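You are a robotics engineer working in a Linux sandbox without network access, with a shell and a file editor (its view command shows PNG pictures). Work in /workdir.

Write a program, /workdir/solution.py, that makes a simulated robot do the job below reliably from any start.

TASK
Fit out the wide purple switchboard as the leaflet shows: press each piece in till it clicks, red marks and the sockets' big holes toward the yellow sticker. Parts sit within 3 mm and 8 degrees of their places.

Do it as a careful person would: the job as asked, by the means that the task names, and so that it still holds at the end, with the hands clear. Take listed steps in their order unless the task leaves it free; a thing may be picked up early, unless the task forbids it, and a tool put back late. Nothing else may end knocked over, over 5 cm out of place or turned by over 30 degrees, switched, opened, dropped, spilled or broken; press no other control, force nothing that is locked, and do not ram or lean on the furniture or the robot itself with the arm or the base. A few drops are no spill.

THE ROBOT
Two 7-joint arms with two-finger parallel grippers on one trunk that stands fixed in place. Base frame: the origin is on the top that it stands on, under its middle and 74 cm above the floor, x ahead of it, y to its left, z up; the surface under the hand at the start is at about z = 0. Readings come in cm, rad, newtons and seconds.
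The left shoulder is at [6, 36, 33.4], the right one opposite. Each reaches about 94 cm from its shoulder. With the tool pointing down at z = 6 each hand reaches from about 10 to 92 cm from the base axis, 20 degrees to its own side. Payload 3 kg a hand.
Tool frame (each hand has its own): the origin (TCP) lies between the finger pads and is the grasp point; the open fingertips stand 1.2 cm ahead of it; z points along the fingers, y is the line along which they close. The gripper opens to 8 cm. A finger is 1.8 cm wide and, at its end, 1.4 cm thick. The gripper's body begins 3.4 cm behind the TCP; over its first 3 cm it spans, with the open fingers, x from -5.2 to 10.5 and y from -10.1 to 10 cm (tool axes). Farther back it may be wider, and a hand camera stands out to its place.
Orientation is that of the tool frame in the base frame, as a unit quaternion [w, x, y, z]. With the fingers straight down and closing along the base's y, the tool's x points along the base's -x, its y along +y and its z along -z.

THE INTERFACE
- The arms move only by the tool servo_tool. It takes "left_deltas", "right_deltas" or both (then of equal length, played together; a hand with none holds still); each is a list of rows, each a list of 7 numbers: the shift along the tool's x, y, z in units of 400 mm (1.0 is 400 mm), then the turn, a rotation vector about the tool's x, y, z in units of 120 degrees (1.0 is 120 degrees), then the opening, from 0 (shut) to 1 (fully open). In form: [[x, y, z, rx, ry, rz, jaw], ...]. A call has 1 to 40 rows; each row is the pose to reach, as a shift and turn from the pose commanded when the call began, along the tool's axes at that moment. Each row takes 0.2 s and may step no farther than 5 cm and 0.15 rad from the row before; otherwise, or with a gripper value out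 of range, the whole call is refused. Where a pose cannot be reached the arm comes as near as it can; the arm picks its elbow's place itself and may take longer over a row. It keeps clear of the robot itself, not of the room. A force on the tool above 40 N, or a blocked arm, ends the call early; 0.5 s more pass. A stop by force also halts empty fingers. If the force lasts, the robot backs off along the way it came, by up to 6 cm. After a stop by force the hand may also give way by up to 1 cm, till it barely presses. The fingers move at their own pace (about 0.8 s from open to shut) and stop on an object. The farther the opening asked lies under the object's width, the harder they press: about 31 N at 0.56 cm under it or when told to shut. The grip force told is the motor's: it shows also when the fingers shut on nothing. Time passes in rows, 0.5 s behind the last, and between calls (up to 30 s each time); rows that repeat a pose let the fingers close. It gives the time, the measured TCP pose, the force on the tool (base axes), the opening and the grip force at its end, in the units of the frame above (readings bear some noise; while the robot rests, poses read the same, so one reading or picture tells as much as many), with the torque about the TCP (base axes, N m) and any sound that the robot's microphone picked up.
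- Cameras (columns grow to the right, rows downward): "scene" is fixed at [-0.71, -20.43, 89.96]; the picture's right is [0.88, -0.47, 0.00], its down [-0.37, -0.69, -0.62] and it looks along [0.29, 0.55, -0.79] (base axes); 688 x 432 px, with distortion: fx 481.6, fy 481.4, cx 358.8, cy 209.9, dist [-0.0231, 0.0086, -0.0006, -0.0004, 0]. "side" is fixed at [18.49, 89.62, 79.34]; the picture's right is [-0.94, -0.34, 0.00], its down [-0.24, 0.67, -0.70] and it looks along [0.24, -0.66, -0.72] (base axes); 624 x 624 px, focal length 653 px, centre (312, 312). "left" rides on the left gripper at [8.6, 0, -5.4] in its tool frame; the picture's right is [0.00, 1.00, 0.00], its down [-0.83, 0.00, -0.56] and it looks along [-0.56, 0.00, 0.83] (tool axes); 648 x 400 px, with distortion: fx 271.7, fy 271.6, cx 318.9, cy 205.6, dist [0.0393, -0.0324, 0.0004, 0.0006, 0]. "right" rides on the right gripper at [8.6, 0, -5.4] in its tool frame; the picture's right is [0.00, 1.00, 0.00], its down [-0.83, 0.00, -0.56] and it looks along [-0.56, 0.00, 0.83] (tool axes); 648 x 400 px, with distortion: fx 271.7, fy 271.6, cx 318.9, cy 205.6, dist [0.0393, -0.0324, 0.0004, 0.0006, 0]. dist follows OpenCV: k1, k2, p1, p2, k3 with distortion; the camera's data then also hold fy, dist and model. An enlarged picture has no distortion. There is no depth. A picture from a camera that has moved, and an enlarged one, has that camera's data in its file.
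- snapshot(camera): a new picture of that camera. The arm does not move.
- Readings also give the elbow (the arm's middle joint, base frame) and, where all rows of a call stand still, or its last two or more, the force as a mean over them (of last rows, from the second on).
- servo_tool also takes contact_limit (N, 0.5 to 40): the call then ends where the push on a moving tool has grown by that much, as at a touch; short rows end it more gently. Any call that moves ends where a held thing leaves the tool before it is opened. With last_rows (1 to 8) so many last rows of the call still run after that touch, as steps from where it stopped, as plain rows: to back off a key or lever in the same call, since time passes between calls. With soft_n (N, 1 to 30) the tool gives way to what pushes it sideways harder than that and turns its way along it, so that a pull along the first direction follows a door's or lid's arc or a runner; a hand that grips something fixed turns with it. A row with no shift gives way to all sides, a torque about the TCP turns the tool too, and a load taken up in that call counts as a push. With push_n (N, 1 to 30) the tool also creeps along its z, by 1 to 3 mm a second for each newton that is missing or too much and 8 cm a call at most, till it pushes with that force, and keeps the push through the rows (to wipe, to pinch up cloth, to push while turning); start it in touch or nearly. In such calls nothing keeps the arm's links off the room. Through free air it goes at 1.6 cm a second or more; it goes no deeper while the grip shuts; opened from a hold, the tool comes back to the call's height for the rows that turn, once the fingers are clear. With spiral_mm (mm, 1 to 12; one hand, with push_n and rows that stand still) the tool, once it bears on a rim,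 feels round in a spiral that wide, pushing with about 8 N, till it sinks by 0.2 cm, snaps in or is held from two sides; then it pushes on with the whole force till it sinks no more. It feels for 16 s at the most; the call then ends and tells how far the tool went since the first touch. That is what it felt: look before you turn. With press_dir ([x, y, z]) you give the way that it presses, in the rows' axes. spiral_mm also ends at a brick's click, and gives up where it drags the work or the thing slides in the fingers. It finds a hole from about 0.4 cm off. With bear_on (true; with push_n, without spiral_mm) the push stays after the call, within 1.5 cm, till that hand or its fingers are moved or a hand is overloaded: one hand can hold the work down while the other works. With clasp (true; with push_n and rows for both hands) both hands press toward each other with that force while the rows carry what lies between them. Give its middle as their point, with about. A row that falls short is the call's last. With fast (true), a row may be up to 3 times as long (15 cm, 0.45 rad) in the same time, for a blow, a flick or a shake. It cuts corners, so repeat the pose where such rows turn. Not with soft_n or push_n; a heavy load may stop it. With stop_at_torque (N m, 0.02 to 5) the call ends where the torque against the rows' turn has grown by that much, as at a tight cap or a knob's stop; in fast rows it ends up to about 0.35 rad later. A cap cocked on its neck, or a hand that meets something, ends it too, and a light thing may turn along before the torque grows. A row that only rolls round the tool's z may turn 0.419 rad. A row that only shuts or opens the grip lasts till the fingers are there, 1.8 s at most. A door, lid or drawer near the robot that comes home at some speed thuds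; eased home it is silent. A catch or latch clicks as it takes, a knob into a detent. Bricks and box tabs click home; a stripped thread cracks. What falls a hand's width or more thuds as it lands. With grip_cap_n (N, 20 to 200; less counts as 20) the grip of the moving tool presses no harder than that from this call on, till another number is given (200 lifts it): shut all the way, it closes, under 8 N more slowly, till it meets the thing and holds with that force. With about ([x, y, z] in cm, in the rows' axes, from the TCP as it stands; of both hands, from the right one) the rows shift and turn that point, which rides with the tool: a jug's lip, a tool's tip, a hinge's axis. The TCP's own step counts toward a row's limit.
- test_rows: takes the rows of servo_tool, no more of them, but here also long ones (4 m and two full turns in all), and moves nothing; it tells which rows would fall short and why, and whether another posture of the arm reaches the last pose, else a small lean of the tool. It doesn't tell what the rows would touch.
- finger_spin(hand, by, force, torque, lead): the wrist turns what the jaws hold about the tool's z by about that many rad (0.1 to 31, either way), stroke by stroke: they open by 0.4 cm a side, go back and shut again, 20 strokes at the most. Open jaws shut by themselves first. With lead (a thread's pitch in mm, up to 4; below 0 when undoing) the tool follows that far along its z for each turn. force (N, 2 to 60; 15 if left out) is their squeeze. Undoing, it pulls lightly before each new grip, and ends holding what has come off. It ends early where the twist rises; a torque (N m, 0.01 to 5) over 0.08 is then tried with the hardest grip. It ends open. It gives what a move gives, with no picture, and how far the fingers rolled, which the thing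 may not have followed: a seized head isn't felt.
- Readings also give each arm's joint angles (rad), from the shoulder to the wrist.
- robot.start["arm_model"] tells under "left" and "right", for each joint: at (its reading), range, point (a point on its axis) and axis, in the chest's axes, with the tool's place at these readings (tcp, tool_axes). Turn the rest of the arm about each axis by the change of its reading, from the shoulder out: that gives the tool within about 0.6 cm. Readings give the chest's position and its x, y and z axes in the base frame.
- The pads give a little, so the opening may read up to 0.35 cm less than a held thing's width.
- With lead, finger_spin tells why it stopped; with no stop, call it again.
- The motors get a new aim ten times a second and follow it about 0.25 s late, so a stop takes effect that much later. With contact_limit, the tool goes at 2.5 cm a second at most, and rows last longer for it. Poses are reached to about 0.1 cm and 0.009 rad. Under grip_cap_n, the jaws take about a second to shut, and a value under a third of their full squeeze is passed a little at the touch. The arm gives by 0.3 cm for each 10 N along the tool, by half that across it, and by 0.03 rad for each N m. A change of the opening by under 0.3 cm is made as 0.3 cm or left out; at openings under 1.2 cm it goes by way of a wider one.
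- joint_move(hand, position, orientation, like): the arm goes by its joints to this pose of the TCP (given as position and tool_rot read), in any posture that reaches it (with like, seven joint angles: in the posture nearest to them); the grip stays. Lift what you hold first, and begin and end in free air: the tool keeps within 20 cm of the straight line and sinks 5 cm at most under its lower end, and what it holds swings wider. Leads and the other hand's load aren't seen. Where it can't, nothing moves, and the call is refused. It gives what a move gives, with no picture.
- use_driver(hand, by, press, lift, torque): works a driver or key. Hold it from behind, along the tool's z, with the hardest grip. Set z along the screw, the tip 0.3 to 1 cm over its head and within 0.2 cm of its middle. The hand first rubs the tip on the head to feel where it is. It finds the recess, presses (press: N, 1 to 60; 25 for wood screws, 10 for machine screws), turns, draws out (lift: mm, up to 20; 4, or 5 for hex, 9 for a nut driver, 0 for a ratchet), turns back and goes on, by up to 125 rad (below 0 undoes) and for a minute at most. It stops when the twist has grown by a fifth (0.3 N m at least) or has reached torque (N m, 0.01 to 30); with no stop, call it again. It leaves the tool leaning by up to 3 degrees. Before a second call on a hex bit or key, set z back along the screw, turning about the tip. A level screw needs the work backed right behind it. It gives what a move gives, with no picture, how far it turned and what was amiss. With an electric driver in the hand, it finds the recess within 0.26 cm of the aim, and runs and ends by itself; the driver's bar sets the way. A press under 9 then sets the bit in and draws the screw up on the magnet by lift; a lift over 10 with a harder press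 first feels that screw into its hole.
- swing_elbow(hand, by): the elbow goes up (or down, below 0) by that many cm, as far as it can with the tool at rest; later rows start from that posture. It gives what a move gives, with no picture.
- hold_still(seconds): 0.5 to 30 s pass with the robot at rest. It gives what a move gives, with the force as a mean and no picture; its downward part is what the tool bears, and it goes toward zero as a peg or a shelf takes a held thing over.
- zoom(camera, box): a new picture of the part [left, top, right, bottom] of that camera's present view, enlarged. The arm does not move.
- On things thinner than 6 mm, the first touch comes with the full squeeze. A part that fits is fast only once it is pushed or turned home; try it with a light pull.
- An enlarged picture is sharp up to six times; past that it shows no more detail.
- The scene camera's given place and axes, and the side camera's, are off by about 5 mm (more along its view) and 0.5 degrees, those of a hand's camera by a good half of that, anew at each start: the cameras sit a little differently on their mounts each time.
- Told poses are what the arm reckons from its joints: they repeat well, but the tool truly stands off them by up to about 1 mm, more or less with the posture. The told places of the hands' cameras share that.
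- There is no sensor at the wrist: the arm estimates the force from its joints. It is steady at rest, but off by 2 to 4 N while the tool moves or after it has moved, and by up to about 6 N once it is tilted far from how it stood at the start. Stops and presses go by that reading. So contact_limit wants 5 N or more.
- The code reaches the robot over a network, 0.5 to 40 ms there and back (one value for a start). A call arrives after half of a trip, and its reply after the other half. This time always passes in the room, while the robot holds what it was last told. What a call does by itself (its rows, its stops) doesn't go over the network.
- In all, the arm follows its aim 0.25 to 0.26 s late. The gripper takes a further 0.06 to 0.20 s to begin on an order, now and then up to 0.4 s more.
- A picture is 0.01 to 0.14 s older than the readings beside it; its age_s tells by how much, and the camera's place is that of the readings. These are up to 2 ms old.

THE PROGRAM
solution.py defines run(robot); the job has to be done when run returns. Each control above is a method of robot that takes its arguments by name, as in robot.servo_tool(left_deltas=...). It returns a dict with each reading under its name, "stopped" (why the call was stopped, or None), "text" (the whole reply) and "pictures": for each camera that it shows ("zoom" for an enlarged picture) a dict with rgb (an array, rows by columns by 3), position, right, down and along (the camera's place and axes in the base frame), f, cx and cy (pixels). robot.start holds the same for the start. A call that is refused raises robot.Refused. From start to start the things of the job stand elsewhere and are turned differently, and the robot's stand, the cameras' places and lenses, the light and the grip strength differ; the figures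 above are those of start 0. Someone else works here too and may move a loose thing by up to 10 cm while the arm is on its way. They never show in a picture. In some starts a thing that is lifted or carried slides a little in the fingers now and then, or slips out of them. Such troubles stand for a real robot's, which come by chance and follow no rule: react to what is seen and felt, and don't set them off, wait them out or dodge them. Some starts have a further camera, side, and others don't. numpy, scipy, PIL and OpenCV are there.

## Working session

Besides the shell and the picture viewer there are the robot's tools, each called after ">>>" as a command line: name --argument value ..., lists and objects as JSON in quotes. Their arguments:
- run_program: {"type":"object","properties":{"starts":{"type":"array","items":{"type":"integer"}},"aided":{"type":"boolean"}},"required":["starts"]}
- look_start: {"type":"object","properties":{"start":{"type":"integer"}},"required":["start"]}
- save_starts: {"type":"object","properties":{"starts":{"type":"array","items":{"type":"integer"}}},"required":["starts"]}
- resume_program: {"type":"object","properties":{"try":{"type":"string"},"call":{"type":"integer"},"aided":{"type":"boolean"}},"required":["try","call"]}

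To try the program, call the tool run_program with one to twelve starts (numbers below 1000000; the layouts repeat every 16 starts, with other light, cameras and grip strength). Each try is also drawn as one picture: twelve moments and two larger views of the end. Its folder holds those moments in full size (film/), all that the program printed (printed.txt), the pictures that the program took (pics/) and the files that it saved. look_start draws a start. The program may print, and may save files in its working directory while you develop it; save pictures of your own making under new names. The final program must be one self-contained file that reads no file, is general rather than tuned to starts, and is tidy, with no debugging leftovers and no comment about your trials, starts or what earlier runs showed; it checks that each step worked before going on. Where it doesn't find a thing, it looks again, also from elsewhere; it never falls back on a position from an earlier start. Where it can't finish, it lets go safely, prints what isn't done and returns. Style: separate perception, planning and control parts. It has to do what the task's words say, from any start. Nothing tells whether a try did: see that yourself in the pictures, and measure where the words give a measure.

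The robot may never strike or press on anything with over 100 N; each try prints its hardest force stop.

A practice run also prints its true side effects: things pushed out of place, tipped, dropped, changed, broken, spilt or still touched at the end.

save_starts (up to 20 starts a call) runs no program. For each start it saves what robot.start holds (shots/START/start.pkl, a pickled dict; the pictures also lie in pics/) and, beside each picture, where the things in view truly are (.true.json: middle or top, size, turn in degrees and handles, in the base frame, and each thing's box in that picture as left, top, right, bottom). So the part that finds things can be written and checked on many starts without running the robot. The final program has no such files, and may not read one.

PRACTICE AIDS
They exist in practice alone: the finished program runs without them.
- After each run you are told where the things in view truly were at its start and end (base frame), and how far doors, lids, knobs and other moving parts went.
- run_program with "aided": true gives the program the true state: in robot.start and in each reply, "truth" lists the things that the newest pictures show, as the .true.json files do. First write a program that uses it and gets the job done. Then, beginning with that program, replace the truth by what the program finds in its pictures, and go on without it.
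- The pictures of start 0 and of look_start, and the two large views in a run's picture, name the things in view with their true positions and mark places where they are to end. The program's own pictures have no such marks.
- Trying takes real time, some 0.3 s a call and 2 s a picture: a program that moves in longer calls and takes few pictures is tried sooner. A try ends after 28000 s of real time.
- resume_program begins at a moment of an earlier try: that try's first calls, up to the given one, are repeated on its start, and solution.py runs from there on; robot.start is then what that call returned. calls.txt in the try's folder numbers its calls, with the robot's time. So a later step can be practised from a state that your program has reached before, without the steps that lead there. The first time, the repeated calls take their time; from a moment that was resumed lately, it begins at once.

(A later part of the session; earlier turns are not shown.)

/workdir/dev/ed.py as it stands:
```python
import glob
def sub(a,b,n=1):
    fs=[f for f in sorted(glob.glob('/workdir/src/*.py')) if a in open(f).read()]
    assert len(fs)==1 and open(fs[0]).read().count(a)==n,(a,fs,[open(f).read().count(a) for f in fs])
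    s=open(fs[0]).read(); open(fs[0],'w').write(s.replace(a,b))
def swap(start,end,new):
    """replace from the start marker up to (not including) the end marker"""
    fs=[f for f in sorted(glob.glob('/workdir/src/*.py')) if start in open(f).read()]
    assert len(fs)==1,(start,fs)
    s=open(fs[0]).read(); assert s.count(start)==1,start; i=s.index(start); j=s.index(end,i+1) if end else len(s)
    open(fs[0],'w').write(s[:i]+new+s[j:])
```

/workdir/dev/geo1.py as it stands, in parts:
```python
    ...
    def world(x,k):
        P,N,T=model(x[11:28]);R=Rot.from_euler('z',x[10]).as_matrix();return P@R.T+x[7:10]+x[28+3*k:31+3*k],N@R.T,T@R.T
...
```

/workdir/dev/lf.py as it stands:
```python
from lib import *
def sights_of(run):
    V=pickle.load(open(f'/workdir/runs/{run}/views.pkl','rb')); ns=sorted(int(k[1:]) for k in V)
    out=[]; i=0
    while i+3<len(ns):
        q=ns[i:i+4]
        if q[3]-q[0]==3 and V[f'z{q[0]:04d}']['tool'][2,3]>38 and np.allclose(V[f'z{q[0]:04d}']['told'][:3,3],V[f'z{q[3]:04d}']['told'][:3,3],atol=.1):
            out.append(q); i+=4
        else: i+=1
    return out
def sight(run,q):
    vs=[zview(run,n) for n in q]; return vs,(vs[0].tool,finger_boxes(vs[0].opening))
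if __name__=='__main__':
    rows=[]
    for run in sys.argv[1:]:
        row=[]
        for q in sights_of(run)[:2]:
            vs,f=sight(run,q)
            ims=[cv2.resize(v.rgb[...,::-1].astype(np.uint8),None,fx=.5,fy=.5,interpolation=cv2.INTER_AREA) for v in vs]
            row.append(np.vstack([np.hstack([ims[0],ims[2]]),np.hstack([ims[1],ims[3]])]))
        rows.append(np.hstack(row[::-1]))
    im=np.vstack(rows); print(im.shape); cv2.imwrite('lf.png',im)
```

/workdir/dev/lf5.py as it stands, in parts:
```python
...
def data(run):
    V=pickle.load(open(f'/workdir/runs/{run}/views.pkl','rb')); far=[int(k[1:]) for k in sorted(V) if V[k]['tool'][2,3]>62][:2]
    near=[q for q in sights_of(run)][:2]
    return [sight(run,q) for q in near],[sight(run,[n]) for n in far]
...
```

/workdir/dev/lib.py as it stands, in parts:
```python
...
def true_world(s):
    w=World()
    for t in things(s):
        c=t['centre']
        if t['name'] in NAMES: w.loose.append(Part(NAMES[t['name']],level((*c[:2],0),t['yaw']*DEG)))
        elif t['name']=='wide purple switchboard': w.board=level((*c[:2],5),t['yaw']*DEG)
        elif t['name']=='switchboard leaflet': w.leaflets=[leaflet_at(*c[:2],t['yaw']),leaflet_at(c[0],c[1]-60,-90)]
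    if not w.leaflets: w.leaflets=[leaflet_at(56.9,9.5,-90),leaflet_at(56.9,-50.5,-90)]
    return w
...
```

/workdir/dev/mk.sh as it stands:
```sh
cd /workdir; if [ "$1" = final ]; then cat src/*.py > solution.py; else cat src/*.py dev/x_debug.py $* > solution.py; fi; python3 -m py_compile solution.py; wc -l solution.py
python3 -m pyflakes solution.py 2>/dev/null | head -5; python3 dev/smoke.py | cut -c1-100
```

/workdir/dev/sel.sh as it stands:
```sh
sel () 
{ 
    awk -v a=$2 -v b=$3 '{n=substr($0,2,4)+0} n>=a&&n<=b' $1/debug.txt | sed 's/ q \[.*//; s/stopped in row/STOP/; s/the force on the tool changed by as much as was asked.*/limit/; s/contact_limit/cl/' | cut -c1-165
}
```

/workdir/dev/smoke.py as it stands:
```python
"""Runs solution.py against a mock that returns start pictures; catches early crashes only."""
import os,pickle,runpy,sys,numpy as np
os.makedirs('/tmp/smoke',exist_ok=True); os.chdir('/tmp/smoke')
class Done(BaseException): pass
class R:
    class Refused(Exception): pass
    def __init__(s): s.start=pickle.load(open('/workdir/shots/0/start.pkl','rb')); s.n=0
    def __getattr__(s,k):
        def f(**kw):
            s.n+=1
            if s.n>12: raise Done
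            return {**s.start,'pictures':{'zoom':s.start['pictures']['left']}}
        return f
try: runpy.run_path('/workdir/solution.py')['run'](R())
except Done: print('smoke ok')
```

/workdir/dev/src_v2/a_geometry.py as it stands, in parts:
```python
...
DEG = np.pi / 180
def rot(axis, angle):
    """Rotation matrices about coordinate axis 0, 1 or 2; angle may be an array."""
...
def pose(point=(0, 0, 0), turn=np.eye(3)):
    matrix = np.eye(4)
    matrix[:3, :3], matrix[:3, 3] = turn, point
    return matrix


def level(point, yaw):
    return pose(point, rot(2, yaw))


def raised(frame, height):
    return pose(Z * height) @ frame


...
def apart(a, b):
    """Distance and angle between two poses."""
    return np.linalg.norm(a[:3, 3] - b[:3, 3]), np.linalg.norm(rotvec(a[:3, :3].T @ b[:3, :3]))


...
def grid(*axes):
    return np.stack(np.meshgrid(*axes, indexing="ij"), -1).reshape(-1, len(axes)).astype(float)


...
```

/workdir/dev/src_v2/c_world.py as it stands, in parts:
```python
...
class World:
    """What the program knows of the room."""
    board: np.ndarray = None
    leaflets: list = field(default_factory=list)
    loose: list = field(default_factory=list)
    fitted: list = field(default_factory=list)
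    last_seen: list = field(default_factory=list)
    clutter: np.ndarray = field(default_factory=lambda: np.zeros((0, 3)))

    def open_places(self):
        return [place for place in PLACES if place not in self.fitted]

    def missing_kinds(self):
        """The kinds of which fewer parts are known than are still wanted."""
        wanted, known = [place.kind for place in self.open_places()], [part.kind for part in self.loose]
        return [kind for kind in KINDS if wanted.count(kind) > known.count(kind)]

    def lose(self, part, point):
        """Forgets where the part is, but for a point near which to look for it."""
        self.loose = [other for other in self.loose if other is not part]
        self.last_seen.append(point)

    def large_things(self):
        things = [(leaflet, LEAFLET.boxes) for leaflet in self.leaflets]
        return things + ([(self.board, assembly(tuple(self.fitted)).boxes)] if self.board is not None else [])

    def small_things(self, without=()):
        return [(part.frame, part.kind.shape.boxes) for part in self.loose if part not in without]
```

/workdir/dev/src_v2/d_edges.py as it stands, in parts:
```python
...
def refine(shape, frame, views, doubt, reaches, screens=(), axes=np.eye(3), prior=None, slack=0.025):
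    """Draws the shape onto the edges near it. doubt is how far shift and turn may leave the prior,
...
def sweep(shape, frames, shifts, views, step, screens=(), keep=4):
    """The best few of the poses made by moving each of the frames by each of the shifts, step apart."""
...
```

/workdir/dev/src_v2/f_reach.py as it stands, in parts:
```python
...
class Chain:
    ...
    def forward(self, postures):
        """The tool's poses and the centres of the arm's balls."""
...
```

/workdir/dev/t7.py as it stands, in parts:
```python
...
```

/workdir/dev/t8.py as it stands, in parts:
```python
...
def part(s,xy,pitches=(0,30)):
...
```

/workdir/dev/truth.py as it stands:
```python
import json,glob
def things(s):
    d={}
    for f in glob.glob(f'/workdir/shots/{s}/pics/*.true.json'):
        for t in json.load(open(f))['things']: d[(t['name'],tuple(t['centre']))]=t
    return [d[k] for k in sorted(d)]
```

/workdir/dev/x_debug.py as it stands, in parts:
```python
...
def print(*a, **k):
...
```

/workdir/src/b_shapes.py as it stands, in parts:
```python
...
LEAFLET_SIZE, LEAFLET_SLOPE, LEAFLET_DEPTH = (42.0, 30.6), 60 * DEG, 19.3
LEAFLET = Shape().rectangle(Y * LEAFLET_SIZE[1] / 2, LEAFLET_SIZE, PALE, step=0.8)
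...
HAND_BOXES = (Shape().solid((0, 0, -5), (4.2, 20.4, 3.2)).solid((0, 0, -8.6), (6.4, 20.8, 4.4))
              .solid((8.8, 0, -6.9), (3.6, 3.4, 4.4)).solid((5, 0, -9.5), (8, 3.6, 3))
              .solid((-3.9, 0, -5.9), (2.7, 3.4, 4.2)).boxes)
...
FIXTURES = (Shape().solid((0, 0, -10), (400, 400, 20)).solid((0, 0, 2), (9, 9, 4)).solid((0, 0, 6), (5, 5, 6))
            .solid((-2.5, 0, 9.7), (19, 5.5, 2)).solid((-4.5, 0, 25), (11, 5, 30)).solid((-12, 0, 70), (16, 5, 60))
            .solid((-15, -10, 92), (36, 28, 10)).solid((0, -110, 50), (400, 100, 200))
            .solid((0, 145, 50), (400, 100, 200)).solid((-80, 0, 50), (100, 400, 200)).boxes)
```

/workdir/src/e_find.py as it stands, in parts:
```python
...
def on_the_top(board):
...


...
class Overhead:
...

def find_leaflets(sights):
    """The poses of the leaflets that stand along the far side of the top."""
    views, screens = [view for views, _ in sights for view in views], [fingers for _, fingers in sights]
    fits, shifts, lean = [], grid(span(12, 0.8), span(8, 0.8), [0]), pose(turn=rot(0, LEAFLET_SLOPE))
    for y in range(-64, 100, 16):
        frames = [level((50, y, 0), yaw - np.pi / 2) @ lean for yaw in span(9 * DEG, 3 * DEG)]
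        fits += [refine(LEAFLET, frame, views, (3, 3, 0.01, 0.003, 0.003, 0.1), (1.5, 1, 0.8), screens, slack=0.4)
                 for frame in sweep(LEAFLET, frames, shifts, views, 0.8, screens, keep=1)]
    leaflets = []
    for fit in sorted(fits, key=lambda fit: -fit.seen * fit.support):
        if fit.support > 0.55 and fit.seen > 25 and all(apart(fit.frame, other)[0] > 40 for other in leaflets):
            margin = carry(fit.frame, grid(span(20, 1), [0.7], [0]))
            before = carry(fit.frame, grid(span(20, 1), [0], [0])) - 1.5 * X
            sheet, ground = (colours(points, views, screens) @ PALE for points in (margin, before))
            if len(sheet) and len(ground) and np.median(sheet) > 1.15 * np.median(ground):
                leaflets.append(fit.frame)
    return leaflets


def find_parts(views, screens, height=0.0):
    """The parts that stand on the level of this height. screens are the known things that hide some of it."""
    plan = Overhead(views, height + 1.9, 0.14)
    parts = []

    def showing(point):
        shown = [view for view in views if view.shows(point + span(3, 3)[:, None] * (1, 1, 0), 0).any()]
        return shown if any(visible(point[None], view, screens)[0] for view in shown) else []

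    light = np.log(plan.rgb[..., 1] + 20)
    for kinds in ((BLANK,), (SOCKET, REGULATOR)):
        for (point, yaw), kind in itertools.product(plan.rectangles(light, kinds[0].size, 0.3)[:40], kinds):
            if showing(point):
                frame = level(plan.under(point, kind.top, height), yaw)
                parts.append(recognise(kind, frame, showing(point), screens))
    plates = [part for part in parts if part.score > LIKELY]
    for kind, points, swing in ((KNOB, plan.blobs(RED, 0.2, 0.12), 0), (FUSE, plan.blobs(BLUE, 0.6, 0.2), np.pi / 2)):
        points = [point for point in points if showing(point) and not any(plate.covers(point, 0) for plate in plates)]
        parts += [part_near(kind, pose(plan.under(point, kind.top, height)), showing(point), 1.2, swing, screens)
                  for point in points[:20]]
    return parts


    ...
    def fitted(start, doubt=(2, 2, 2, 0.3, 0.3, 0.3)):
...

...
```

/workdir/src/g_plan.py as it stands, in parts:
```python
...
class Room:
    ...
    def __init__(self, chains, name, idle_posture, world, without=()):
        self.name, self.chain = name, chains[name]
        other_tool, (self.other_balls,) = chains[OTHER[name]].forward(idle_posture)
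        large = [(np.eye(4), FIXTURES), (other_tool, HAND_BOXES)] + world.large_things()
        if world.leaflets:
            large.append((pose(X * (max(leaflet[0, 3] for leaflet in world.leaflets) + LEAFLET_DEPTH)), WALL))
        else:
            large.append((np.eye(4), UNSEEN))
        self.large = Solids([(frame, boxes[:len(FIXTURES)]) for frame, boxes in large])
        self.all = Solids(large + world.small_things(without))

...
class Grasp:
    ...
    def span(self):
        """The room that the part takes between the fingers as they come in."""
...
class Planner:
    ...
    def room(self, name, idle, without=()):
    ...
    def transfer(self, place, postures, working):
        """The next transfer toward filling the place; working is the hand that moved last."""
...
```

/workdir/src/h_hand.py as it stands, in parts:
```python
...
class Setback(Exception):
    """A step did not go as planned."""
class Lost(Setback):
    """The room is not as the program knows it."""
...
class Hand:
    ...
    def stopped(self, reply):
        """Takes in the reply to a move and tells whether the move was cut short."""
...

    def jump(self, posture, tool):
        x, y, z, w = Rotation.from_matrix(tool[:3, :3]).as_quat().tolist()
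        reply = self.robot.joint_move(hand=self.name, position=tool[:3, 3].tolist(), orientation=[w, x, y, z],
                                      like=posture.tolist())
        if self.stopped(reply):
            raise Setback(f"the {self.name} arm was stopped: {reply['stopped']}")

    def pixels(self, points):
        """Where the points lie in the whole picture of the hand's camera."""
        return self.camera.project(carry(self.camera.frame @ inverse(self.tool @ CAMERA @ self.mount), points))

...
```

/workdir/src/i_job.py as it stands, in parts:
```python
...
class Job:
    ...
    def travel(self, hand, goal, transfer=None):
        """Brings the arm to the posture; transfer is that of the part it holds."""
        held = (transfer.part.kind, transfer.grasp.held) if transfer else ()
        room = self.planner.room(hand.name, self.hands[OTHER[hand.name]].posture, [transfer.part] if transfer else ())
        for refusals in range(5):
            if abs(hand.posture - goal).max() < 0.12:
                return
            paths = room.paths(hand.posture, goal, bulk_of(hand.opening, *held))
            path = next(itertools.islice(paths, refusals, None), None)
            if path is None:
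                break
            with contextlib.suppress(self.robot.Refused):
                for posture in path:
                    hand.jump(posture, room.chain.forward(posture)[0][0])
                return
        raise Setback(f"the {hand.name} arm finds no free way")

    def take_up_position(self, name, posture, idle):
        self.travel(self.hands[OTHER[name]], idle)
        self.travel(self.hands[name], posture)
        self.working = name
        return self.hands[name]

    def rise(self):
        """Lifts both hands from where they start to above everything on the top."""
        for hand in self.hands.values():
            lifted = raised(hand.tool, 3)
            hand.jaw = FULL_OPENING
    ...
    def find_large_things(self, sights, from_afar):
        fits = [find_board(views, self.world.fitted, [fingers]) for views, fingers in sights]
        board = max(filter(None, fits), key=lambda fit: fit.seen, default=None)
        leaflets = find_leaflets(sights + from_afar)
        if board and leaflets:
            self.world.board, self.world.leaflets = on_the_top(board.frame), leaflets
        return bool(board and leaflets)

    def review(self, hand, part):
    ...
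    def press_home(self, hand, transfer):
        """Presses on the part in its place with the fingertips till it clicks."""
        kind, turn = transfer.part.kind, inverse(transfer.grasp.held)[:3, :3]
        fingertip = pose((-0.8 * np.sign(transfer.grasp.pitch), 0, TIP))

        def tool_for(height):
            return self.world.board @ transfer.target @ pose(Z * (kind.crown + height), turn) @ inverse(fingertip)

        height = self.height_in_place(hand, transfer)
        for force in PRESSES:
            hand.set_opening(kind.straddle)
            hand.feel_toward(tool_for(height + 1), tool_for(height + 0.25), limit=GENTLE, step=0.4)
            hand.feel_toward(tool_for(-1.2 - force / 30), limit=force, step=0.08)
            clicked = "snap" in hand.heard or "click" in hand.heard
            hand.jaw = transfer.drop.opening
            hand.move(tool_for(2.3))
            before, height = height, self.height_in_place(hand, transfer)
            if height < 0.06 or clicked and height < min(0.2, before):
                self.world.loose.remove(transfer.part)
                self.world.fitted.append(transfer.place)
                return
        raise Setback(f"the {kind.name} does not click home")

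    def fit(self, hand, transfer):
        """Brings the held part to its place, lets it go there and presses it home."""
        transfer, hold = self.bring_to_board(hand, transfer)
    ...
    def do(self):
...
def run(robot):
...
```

```bash
cd /workdir/dev; export OMP_NUM_THREADS=1; python3 - <<'EOF'
from ed import *
swap('def find_leaflets(sights):','def find_parts(','''def find_leaflets(sights, board):
    """The poses of the leaflets that stand along the far side of the top. Behind the board a poorer fit will do."""
    views, screens = [view for views, _ in sights for view in views], [fingers for _, fingers in sights]
    fits, shifts, lean = [], grid(span(12, 0.8), span(8, 0.8), [0]), pose(turn=rot(0, LEAFLET_SLOPE))
    for y in range(-64, 100, 16):
        frames = [level((50, y, 0), yaw - np.pi / 2) @ lean for yaw in span(9 * DEG, 3 * DEG)]
        fits += [refine(LEAFLET, frame, views, (3, 3, 0.01, 0.003, 0.003, 0.1), (2, 1.5, 1.5), screens, slack=0.9)
                 for frame in sweep(LEAFLET, frames, shifts, views, 0.8, screens, keep=2)]
    leaflets = []
    for fit in sorted(fits, key=lambda fit: -fit.seen * fit.support):
        least = 0.5 if abs(fit.frame[1, 3] - board[1, 3]) < 15 else 0.72
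        if fit.support > least and fit.seen > 60 and all(apart(fit.frame, other)[0] > 40 for other in leaflets):
            leaflets.append(fit.frame)
    return leaflets


''')
sub("        leaflets = find_leaflets(sights + from_afar)\n        if board and leaflets:\n            self.world.board, self.world.leaflets = on_the_top(board.frame), leaflets\n        return bool(board and leaflets)\n",
"        leaflets = board and find_leaflets(sights + from_afar, board.frame)\n        if leaflets:\n            self.world.board, self.world.leaflets = on_the_top(board.frame), leaflets\n        return bool(leaflets)\n")
EOF
cat > lf7.py <<'EOF'
from lf5 import *
from multiprocessing import Pool
def job(run):
    near,far=data(run); s=int(run.split('start')[1]); b=true_world(s%16).board; out=run[-4:]
    for sights in (near+far,near+far[:1],near+far[1:]):
        out+=' || '+' '.join(f'({F[0,3]:.1f} {F[1,3]:.1f} {np.arctan2(F[1,0],F[0,0])/DEG:.0f})' for F in find_leaflets(sights,b))
    return out
if __name__=='__main__':
    runs=[p.split('/')[-1] for p in sorted(glob.glob('/workdir/runs/'+sys.argv[1]+'*'))]
    with Pool(2) as p: print('\n'.join(p.map(job,runs)))
EOF
time python3 lf7.py 040; cat plan16.sh; cat plan16.py 2>/dev/null | head -40
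```

```text
1001 || (51.9 6.0 -90) (54.1 -54.7 -90) || (51.9 5.9 -90) (54.2 -55.1 -90) || (51.8 6.1 -89) (54.1 -54.5 -90)
1003 || (51.8 11.8 -93) (53.7 -54.6 -90) || (51.9 11.7 -93) (53.8 -55.0 -90) || (51.8 12.0 -92) (53.7 -54.5 -90)
1004 || (47.2 9.9 -90) (48.9 -54.0 -91) || (47.4 9.8 -90) (49.0 -53.8 -90) || (47.1 9.8 -90) (48.8 -54.2 -90) (42.6 87.5 -88)
1006 || (47.3 9.4 -90) (48.7 -54.6 -90) || (47.3 9.4 -90) (48.8 -54.7 -90) || (47.2 9.5 -90) (48.7 -54.6 -90)
1008 || (52.3 24.6 -90) (53.7 -39.5 -90) || (52.2 24.6 -90) (53.7 -39.7 -91) || (52.4 24.6 -90) (53.9 -39.6 -90)
1009 || (45.4 6.1 -89) (49.0 -54.6 -90) || (45.4 6.0 -89) (49.0 -54.7 -90) || (45.4 6.1 -88) (49.0 -54.5 -90)
1010 || (52.7 34.2 -90) (53.9 -29.4 -90) || (52.6 34.1 -90) (53.9 -29.6 -90) || (52.9 34.4 -90) (54.0 -29.3 -90)
1013 || (50.3 19.4 -89) (53.4 -44.2 -90) || (50.6 19.2 -89) (53.7 -44.7 -91) || (49.9 19.3 -87) (53.3 -44.2 -90)
python3 t7.py 0 1 2 3 4 5 6 7 > /tmp/a & python3 t7.py 8 9 10 11 12 13 14 15 >/tmp/b; wait; cat /tmp/a /tmp/b | sed 's/\[[12], [12]\]//g; s/socket:/so:/g; s/switch:/sw:/g; s/regula:/re:/; s/fuse h:/fh:/g; s/neon i:/ne:/g; s/blank:/bl:/g; s/STAGE/S/g'
real	0m58.847s
user	1m48.466s
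sys	0m7.089s
```

```bash
cd /workdir/dev; export OMP_NUM_THREADS=1; python3 - <<'EOF'
from ed import *
swap('    def jump(self, posture, tool):','    def pixels(self, points):','''    def jump(self, posture, tool):
        """Goes by the joints to the posture, in which the tool has this pose. Tells whether it got there."""
        x, y, z, w = Rotation.from_matrix(tool[:3, :3]).as_quat().tolist()
        return not self.stopped(self.robot.joint_move(hand=self.name, position=tool[:3, 3].tolist(),
                                                      orientation=[w, x, y, z], like=posture.tolist()))

''')
sub('''                for posture in path:
                    hand.jump(posture, room.chain.forward(posture)[0][0])
                return
        raise Setback(f"the {hand.name} arm finds no free way")
''','''                for posture in path:
                    self.swing(hand, posture, room.chain.forward(posture)[0][0])
                return
        raise Setback(f"the {hand.name} arm finds no free way")

    def swing(self, hand, posture, tool):
        """One move by the joints. If something stops it, the arm goes back and shuns that spot from then on."""
        came_from = hand.posture, hand.tool
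        if not hand.jump(posture, tool):
            if apart(hand.tool, came_from[1])[0] > 20:
                self.world.bumps.append(hand.tool)
            with contextlib.suppress(self.robot.Refused):
                hand.jump(*came_from)
            raise Lost(f"something stopped the {hand.name} arm")
''')
sub('''    last_seen: list = field(default_factory=list)
''','''    last_seen: list = field(default_factory=list)
    bumps: list = field(default_factory=list)
''')
sub('''        large = [(np.eye(4), FIXTURES), (other_tool, HAND_BOXES)] + world.large_things()
''','''        large = [(np.eye(4), FIXTURES), (other_tool, HAND_BOXES)] + world.large_things()
        large += [(bump, HAND_BOXES) for bump in world.bumps]
''')
EOF
sed -i 's/def leaflet_at(x,y,yaw): .*/def leaflet_at(x,y,yaw): return level((x,y,0),yaw*DEG)@pose(-Y*9.65,rot(0,LEAFLET_SLOPE))/; s/leaflet_at(c\[0\],c\[1\]-60,-90)\]/leaflet_at(c[0]+1.5,max(c[1]-64.3,-54.6),-90)]/' lib.py; time bash plan16.sh | cut -c1-330
```

```text
0 11 s so:r2.3 so:r3.0 re:r2.4 fh:r1.0 sw:r5.8 S[15.  25.2]c2.7 sw:r2.4 sw:r2.5 S[23.5 32.2]c0.0 sw:r2.6 sw:r4.6 S[21.5 39.4]c1.5 sw:r2.6 sw:l3.2 S[34.8 48.4]c0.7 sw:r2.9 sw:l1.6 S[47.3 49.3]c0.0 sw:r2.5 bl:l5.2 ne:r2.6 knob:r0.6 fuse:r0.8
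1 7 s so:l2.4 so:l2.3 re:l1.9 fh:l2.5 sw:r2.4 sw:r2.6 sw:r3.1 sw:r5.6P sw:r2.4 S[16.5 18.2]c0.0 sw:r3.9 bl:l2.6 S[55.1 32.8]c0.7 bl:l2.6 ne:r3.7 knob:r2.8 fuse:r3.7
2 20 s so:r4.5P so:r3.8 re:r1.1 fh:r2.4 S[14.  21.3]c1.5 fh:l2.2 sw:l2.2 S[47.8 39.9]c0.0 sw:r5.4P sw:l5.2 S[21.5 52.8]c1.5 sw:r2.7 sw:l2.0 S[44.  54.4]c0.0 sw:r2.6 sw:l2.1 S[35.7 59.9]c0.0 sw:r2.6 sw:l3.4 S[17.2 59.2]c1.5 sw:r2.5 bl:l1.3 S[47.5 62.4]c0.0 bl:r2.5 ne:r8.9P knob:r2.2 fuse:l6.1 S[24.6 47.5]c4.2 fuse:l2.0
3 13 s so:r2.2 so:l2.4 re:l1.1 fh:r2.5 S[12.7  1. ]c0.7 fh:r1.3 sw:r2.7 sw:r2.4 sw:r3.2 sw:r3.9 S[20.  26.9]c2.0 sw:r3.2 sw:r1.4 S[39.6 32.5]c0.0 sw:r3.2 bl:l0.9 S[54.3 42.6]c0.0 bl:l2.8 ne:r3.3 knob:r1.2 fuse:r3.7P
4 10 s so:r3.4 so:l2.5 re:l0.7 fh:l4.5P sw:r2.5 sw:r4.1 sw:l4.0 sw:r3.7 S[10.  17.3]c0.7 sw:r3.8 sw:r10.3 S[ 3.2 23.2]c5.7 sw:l2.8 bl:r3.0 ne:r3.2 knob:r1.8 fuse:r4.9P
5 19 s so:r3.1 so:r3.3 re:r1.3 fh:r0.9 sw:r2.5 sw:r7.1P sw:l6.5P sw:l7.7P sw:l4.1 S[22.1 43.9]c2.2 sw:l4.0 bl:l4.7 ne:r2.6 knob:r1.3 fuse:r6.5 S[15.4 27.3]c1.5 fuse:r1.3
6 14 s so:r1.6 so:r1.9 re:r1.1 fh:r1.6 sw:r4.2 S[10.5 22.4]c1.5 sw:r2.6 sw:l2.3 S[42.2 45.7]c0.0 sw:r2.6 sw:l10.5P sw:l5.5 S[16.2 46.5]c2.2 sw:r2.8 sw:l1.9 S[59.8 52.1]c0.7 sw:r3.2 bl:r2.2 S[21.  30.3]c0.0 bl:r2.5 ne:r2.5 S[11.1  4.6]c0.7 ne:r2.6 knob:r1.0 fuse:r0.8
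7 13 s so:r2.4 so:l2.1 re:l0.7 fh:l1.6 sw:r2.5 sw:r3.1 sw:r1.9 S[28.3 32.9]c0.0 sw:r3.5 sw:r1.6 S[42.1 32.5]c0.0 sw:r3.1 sw:l4.0 S[25.1 42. ]c2.2 sw:l3.0 bl:l3.6 ne:l1.1 S[20.3 -1.1]c0.0 ne:r3.2 knob:l0.7 fuse:l1.7
8 9 s so:r2.5 so:r3.3 re:r1.0 fh:r1.1 sw:r2.5 sw:r2.8 sw:r4.4 sw:l4.3 sw:l4.5 S[21.2 39.1]c2.2 sw:l4.4 bl:r2.5 ne:r3.4 S[45.3 -5.6]c2.0 ne:r2.8 knob:r0.6 fuse:l1.7
9 7 s so:l2.1 so:l3.1 S[38.  -8.3]c2.0 so:l1.3 re:l0.7 fh:l2.3 sw:r2.8 sw:r3.1 sw:r3.1 sw:l3.3 sw:r6.6P bl:r3.7 ne:l3.8 S[ 6.7 -7.4]c0.7 ne:r2.6 knob:l1.1 fuse:l1.1
10 15 s so:r2.2 so:r2.5 re:r0.9 fh:r2.1 sw:r3.8 S[19.6 29.2]c2.0 sw:r2.6 sw:l2.5 S[39.8 44.5]c0.0 sw:r2.6 sw:l4.7 S[32.2 45.6]c2.2 sw:r2.6 sw:l8.0P sw:l4.3 S[17.3 47.7]c2.2 sw:r2.9 bl:l3.6 ne:l1.2 S[ 15.5 -10.5]c0.0 ne:r2.7 knob:r0.8 fuse:r2.1
11 5 s so:l2.5 so:l2.5 re:l1.1 fh:l1.0 sw:r2.4 sw:r2.8 sw:r3.4 sw:r4.0 sw:r5.9P bl:l3.3 ne:r3.4 S[9.5 4.7]c1.5 ne:r2.9 knob:r1.9 fuse:r4.6P
12 20 s so:r2.8 so:l3.1 S[  2.6 -11.4]c0.7 so:l2.2 re:l0.8 fh:l4.5P sw:r2.8 sw:r3.8 sw:r3.9 sw:r2.6 S[24.2 35.6]c0.7 sw:r3.4 sw:l2.9[2, 3] S[57.8 36.6]c1.5 sw:l3.6 bl:r3.0 ne:l0.8 S[ 16.7 -16.2]c0.0 ne:r3.1 knob:l1.1 fuse:r9.2 S[ 7.9 22.9]c4.5 fuse:r1.5
13 17 s so:l4.7 S[11.6 -0.6]c2.0 so:l2.5 so:l2.4 S[ 14.7 -23.5]c0.7 so:l2.2 re:l3.5 S[ 50.3 -13.8]c1.5 regula:l0.6 fh:l5.7P sw:r2.5 sw:r2.4 sw:r3.3 sw:r1.4 S[12.6 15.8]c0.0 sw:r2.6 sw:r5.0 S[19.8 38. ]c3.5 sw:r3.5 bl:r15.0 S[12.2 25. ]c6.5 bl:r3.5 ne:r3.3 knob:l0.7 fuse:l4.2P
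14 10 s so:r2.8 so:l2.0 re:l0.8 fh:r0.9 sw:r2.3 sw:r2.6 sw:r4.3 S[17.9 27.9]c2.0 sw:r3.0 sw:r2.9 S[24.1 36.7]c0.7 sw:r2.9 sw:l6.4 S[57.1 38. ]c2.0 sw:l2.5 bl:l3.1 ne:r3.2 knob:l1.1 fuse:r2.5
15 21 s so:r3.4 so:r3.6 re:r1.2 fh:r1.2 sw:r2.4 sw:r3.9 S[47.7  7.8]c2.7 sw:r2.9 sw:r2.6 S[13.7 22.7]c0.7 sw:r4.0 sw:r2.6 S[23.8 38.4]c0.7 sw:r3.2 sw:l2.0 S[53.9 41. ]c0.7 sw:l3.7 bl:l3.8 ne:l1.2 S[ 12.9 -11. ]c0.0 ne:r3.2 knob:l0.8 fuse:r0.8
real	1m48.279s
user	3m29.416s
sys	0m1.197s
```

```bash
cd /workdir/runs; . ../dev/sel.sh; for r in 039_start67 039_start68; do n=$(grep "does not click" $r/debug.txt | head -1 | cut -c2-5); grep "=========== fuse (" $r/debug.txt | cut -c1-175; sel $r $((n-19)) $((n)) | grep -v "board_tr" | cut -c1-5,22-150; done; sed -n '/^KINDS/,/^PLACES/p;/^FUSE/,/^KINDS/p' ../src/b_shapes.py | head -40
```

```text
[ 364 t 662.4 r  774] next_transfer =========== fuse (-10.8, 3, -0.95) right from [24.31 10.27 -0.  ] y-32.2 t0.0 cost 3.6 grasp 2.8 w 3.6 p15 r0 o0.0 sh0.25 direct (0.1s)
[ 418 t 766.2 r  919] next_transfer =========== fuse (-10.8, 3, -0.95) right from [39.54 23.92  4.51] y-90.0 t2.1 cost 0.3 grasp 0.0 w 3.6 p0 r0 o0.0 sh0.0 PRESS (0.4s)
[ 376 part_in_hand [39.48 23.89  5.94] y-89.8 t1.5 sup 0.98 n 46 (0.0s)
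[ 376 sight_held hold [-0.56 -0.    2.68] moved [0.04 0.   0.02] turn [-0.08  1.29  0.15] (0.1s)
[ 377       servo r 15 {'cl': 7} [39.51 24.13  7.32] F [-0.4 -0.5  4.6] o 3.52  
[ 378       servo r 1  [39.51 24.12  7.3 ] F [0.3 1.1 0.1] o 4.23  
[ 379       servo r 2  [39.45 24.07  8.88] F [ 0.8  0.3 -1.5] o 4.23  
[ 380 part_in_place [39.46 23.99  4.56] y-89.0 t0.9 sup 1.00 n 40 (0.1s)
[ 380 height_in_place fuse 0.522 (0.1s)
[ 381       servo r 1  [39.43 24.08  8.88] F [ 0.8  0.3 -1.5] o 0.0  
[ 382       servo r 5 {'cl': 12} [39.49 23.56  9.  ] F [0.5 0.6 0.2] o 0.0  
[ 383       servo r 37 {'cl': 28} [39.52 23.88  8.66] F [-0.2  1.   1.5] o 0.0 STOP 25 (right hand): limit
[ 384       servo r 2  [39.47 23.52 10.45] F [ 0.9 -0.2 -0.4] o 4.16  
[ 385 part_in_place [39.44 24.    4.39] y-89.0 t4.3 sup 0.95 n 38 (0.2s)
[ 385 height_in_place fuse 0.418 (0.3s)
[ 386       servo r 1  [39.48 23.51 10.43] F [ 0.9 -0.2 -0.4] o 0.0  
[ 387       servo r 5 {'cl': 12} [39.49 23.54  8.88] F [ 0.5 -0.1 -0.5] o 0.0  
[ 388       servo r 38 {'cl': 33} [39.46 23.62  8.65] F [0.5 0.3 0.9] o 0.0 STOP 23 (right hand): limit
[ 389       servo r 2  [39.5  23.39 10.4 ] F [ 1.8  0.8 -1.9] o 4.23  
[ 390 part_in_place [39.47 24.    4.45] y-89.7 t1.1 sup 1.00 n 40 (0.1s)
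[ 390 height_in_place fuse 0.438 (0.2s)
[ 391       servo r 1  [39.5  23.39 10.38] F [ 1.8  0.7 -1.8] o 0.0  
[ 392       servo r 4 {'cl': 12} [39.51 23.58  8.95] F [ 1.2  0.3 -0.1] o 0.0  
[ 393       servo r 40 {'cl': 37} [39.56 23.88  8.65] F [0.9 1.1 3. ] o 0.0 STOP 29 (right hand): limit
[ 394       servo r 2  [39.49 23.54 10.36] F [0.7 0.5 0.3] o 4.19  
[ 395 part_in_place [39.47 23.99  4.45] y-89.7 t1.3 sup 0.95 n 38 (0.1s)
[ 395 height_in_place fuse 0.431 (0.1s)
[ 395 !!!!!! SETBACK the fuse does not click home
[ 371 t 657.0 r  775] next_transfer =========== fuse (-10.8, 3, -0.95) right from [20.13  1.99 -0.  ] y30.0 t0.0 cost 4.8 grasp 2.8 w 3.6 p15 r0 o0.0 sh0.25 direct (0.2s)
[ 425 t 764.8 r  923] next_transfer =========== fuse (-10.8, 3, -0.95) right from [34.49 20.51  4.2 ] y90.8 t3.1 cost 0.2 grasp 0.0 w 1.8 p0 r0 o0.0 sh0.0 PRESS (0.3s)
[ 384       servo r 15 {'cl': 7} [34.56 20.44  7.44] F [-1.3  1.9 -0.1] o 3.53 STOP 14 (right hand): limit
[ 385       servo r 7 {'cl': 14} [34.57 20.45  7.28] F [-1.4 -2.6  5.5] o 3.53  
[ 386       servo r 1  [34.58 20.44  7.27] F [-2.9  0.1  0.5] o 4.22  
[ 387       servo r 2  [34.48 20.42  8.85] F [-0.7  0.6 -0.4] o 4.22  
[ 388 part_in_place [34.51 20.41  4.36] y-89.1 t0.8 sup 0.95 n 38 (0.1s)
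[ 388 height_in_place fuse 0.534 (0.1s)
[ 389       servo r 1  [34.48 20.42  8.83] F [-0.8  0.6 -0.3] o 0.0  
[ 390       servo r 5 {'cl': 12} [34.51 19.98  8.76] F [-2.2  0.1 -0.6] o 0.0  
[ 391       servo r 37 {'cl': 28} [34.54 20.12  8.63] F [-0.5 -0.8  1.2] o 0.0 STOP 19 (right hand): limit
[ 392       servo r 2  [34.51 19.8  10.25] F [-3.7  0.5  0.4] o 4.16  
[ 393 part_in_place [34.5  20.39  4.33] y-89.6 t0.5 sup 0.90 n 36 (0.1s)
[ 393 height_in_place fuse 0.503 (0.2s)
[ 394       servo r 1  [34.51 19.8  10.23] F [-3.6  0.6  0.4] o 0.0  
[ 395       servo r 4 {'cl': 12} [34.56 19.94  8.74] F [-0.1 -0.6  1.5] o 0.0  
[ 396       servo r 39 {'cl': 33} [34.57 20.12  8.6 ] F [-3.2  0.6  5.3] o 0.0 STOP 23 (right hand): limit
[ 397       servo r 2  [34.53 19.82 10.21] F [-1.   0.6 -0.4] o 4.16  
[ 398 part_in_place [34.5  20.41  4.24] y-89.6 t0.9 sup 0.97 n 39 (0.1s)
[ 398 height_in_place fuse 0.441 (0.2s)
[ 399       servo r 1  [34.55 19.82 10.2 ] F [-1.   0.7 -0.3] o 0.0  
[ 400       servo r 5 {'cl': 12} [34.49 20.01  8.63] F [-1.2  0.3  1.2] o 0.0  
[ 401       servo r 39 {'cl': 37} [34.52 20.36  8.59] F [-1.4 -0.9  3.8] o 0.0 STOP 25 (right hand): limit
[ 402       servo r 2  [34.54 19.85 10.12] F [-1.9 -0.4 -0.6] o 4.22  
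[ 403 part_in_place [34.5  20.45  4.25] y-89.5 t1.0 sup 0.97 n 39 (0.1s)
[ 403 height_in_place fuse 0.422 (0.1s)
[ 403 !!!!!! SETBACK the fuse does not click home
FUSE = Kind("fuse", fuse_shape(), (1.8, 3.6), 2.7, 1.3, False, 0, 2.7, 2.0, {
    "blue": grid((-0.4, 0.4), (-1.2, 0, 1.2), [2.7])})
KINDS = (SOCKET, REGULATOR, HOLDER, SWITCH, BLANK, NEON, KNOB, FUSE)
KINDS = (SOCKET, REGULATOR, HOLDER, SWITCH, BLANK, NEON, KNOB, FUSE)
KNOB_BORE = Shape().bore(np.zeros(3), 0.33)

# The board's frame has its origin in the middle of its top and y toward the sticker.
BOARD_SIZE = (28.0, 16.0, 5.0)
STICKER = np.array([0, 7.07, 0.0])


@dataclass(eq=False)
class Place:
    """Where a part belongs: the middle of its underside, in the board's frame."""
    kind: Kind
    point: tuple
    on: Kind = None    # the part that takes it, if not the board itself

    def targets(self):
        return [level(self.point, yaw) for yaw in ((0,) if self.kind.marked else (0, np.pi))]


LEAFLET_STEPS = [
    [Place(SOCKET, (-5.1, 3, -1.25)), Place(SOCKET, (1.8, 3, -1.25))],
    [Place(REGULATOR, (9.1, 3, -2.4)), Place(HOLDER, (-10.8, 3, -1.35))],
    [Place(SWITCH, (3.6 * i, -4, -1.35)) for i in range(-2, 3)],
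    [Place(BLANK, (10.8, -4, -1.35)), Place(NEON, (-10.8, -4, -1.35))],
    [Place(KNOB, (9.1, 3, 0.37), REGULATOR), Place(FUSE, (-10.8, 3, -0.95), HOLDER)],
]
PLACES = [place for step in LEAFLET_STEPS for place in step]
```

```bash
cd /workdir/dev; export OMP_NUM_THREADS=1; python3 - <<'EOF'
from ed import *
sub('''        """Presses on the part in its place with the fingertips till it clicks."""
''','''        """Presses on the part in its place with the fingertips till it clicks. A hand that has brought it at a slant
        tries only once, as it may jam the part, and leaves it to an upright one."""
''')
sub('''                self.world.fitted.append(transfer.place)
                return
''','''                self.world.fitted.append(transfer.place)
                return
            if transfer.pick and transfer.grasp.pitch:
                transfer.part.frame = self.world.board @ raised(transfer.target, height)
                return
''')
EOF
cd ..; bash dev/mk.sh
```

```text
2447 solution.py
Stopping: the left hand fell short.
Not fitted: socket, socket, regulator, fuse holder, switch, switch, switch, switch, switch, blank, n
```

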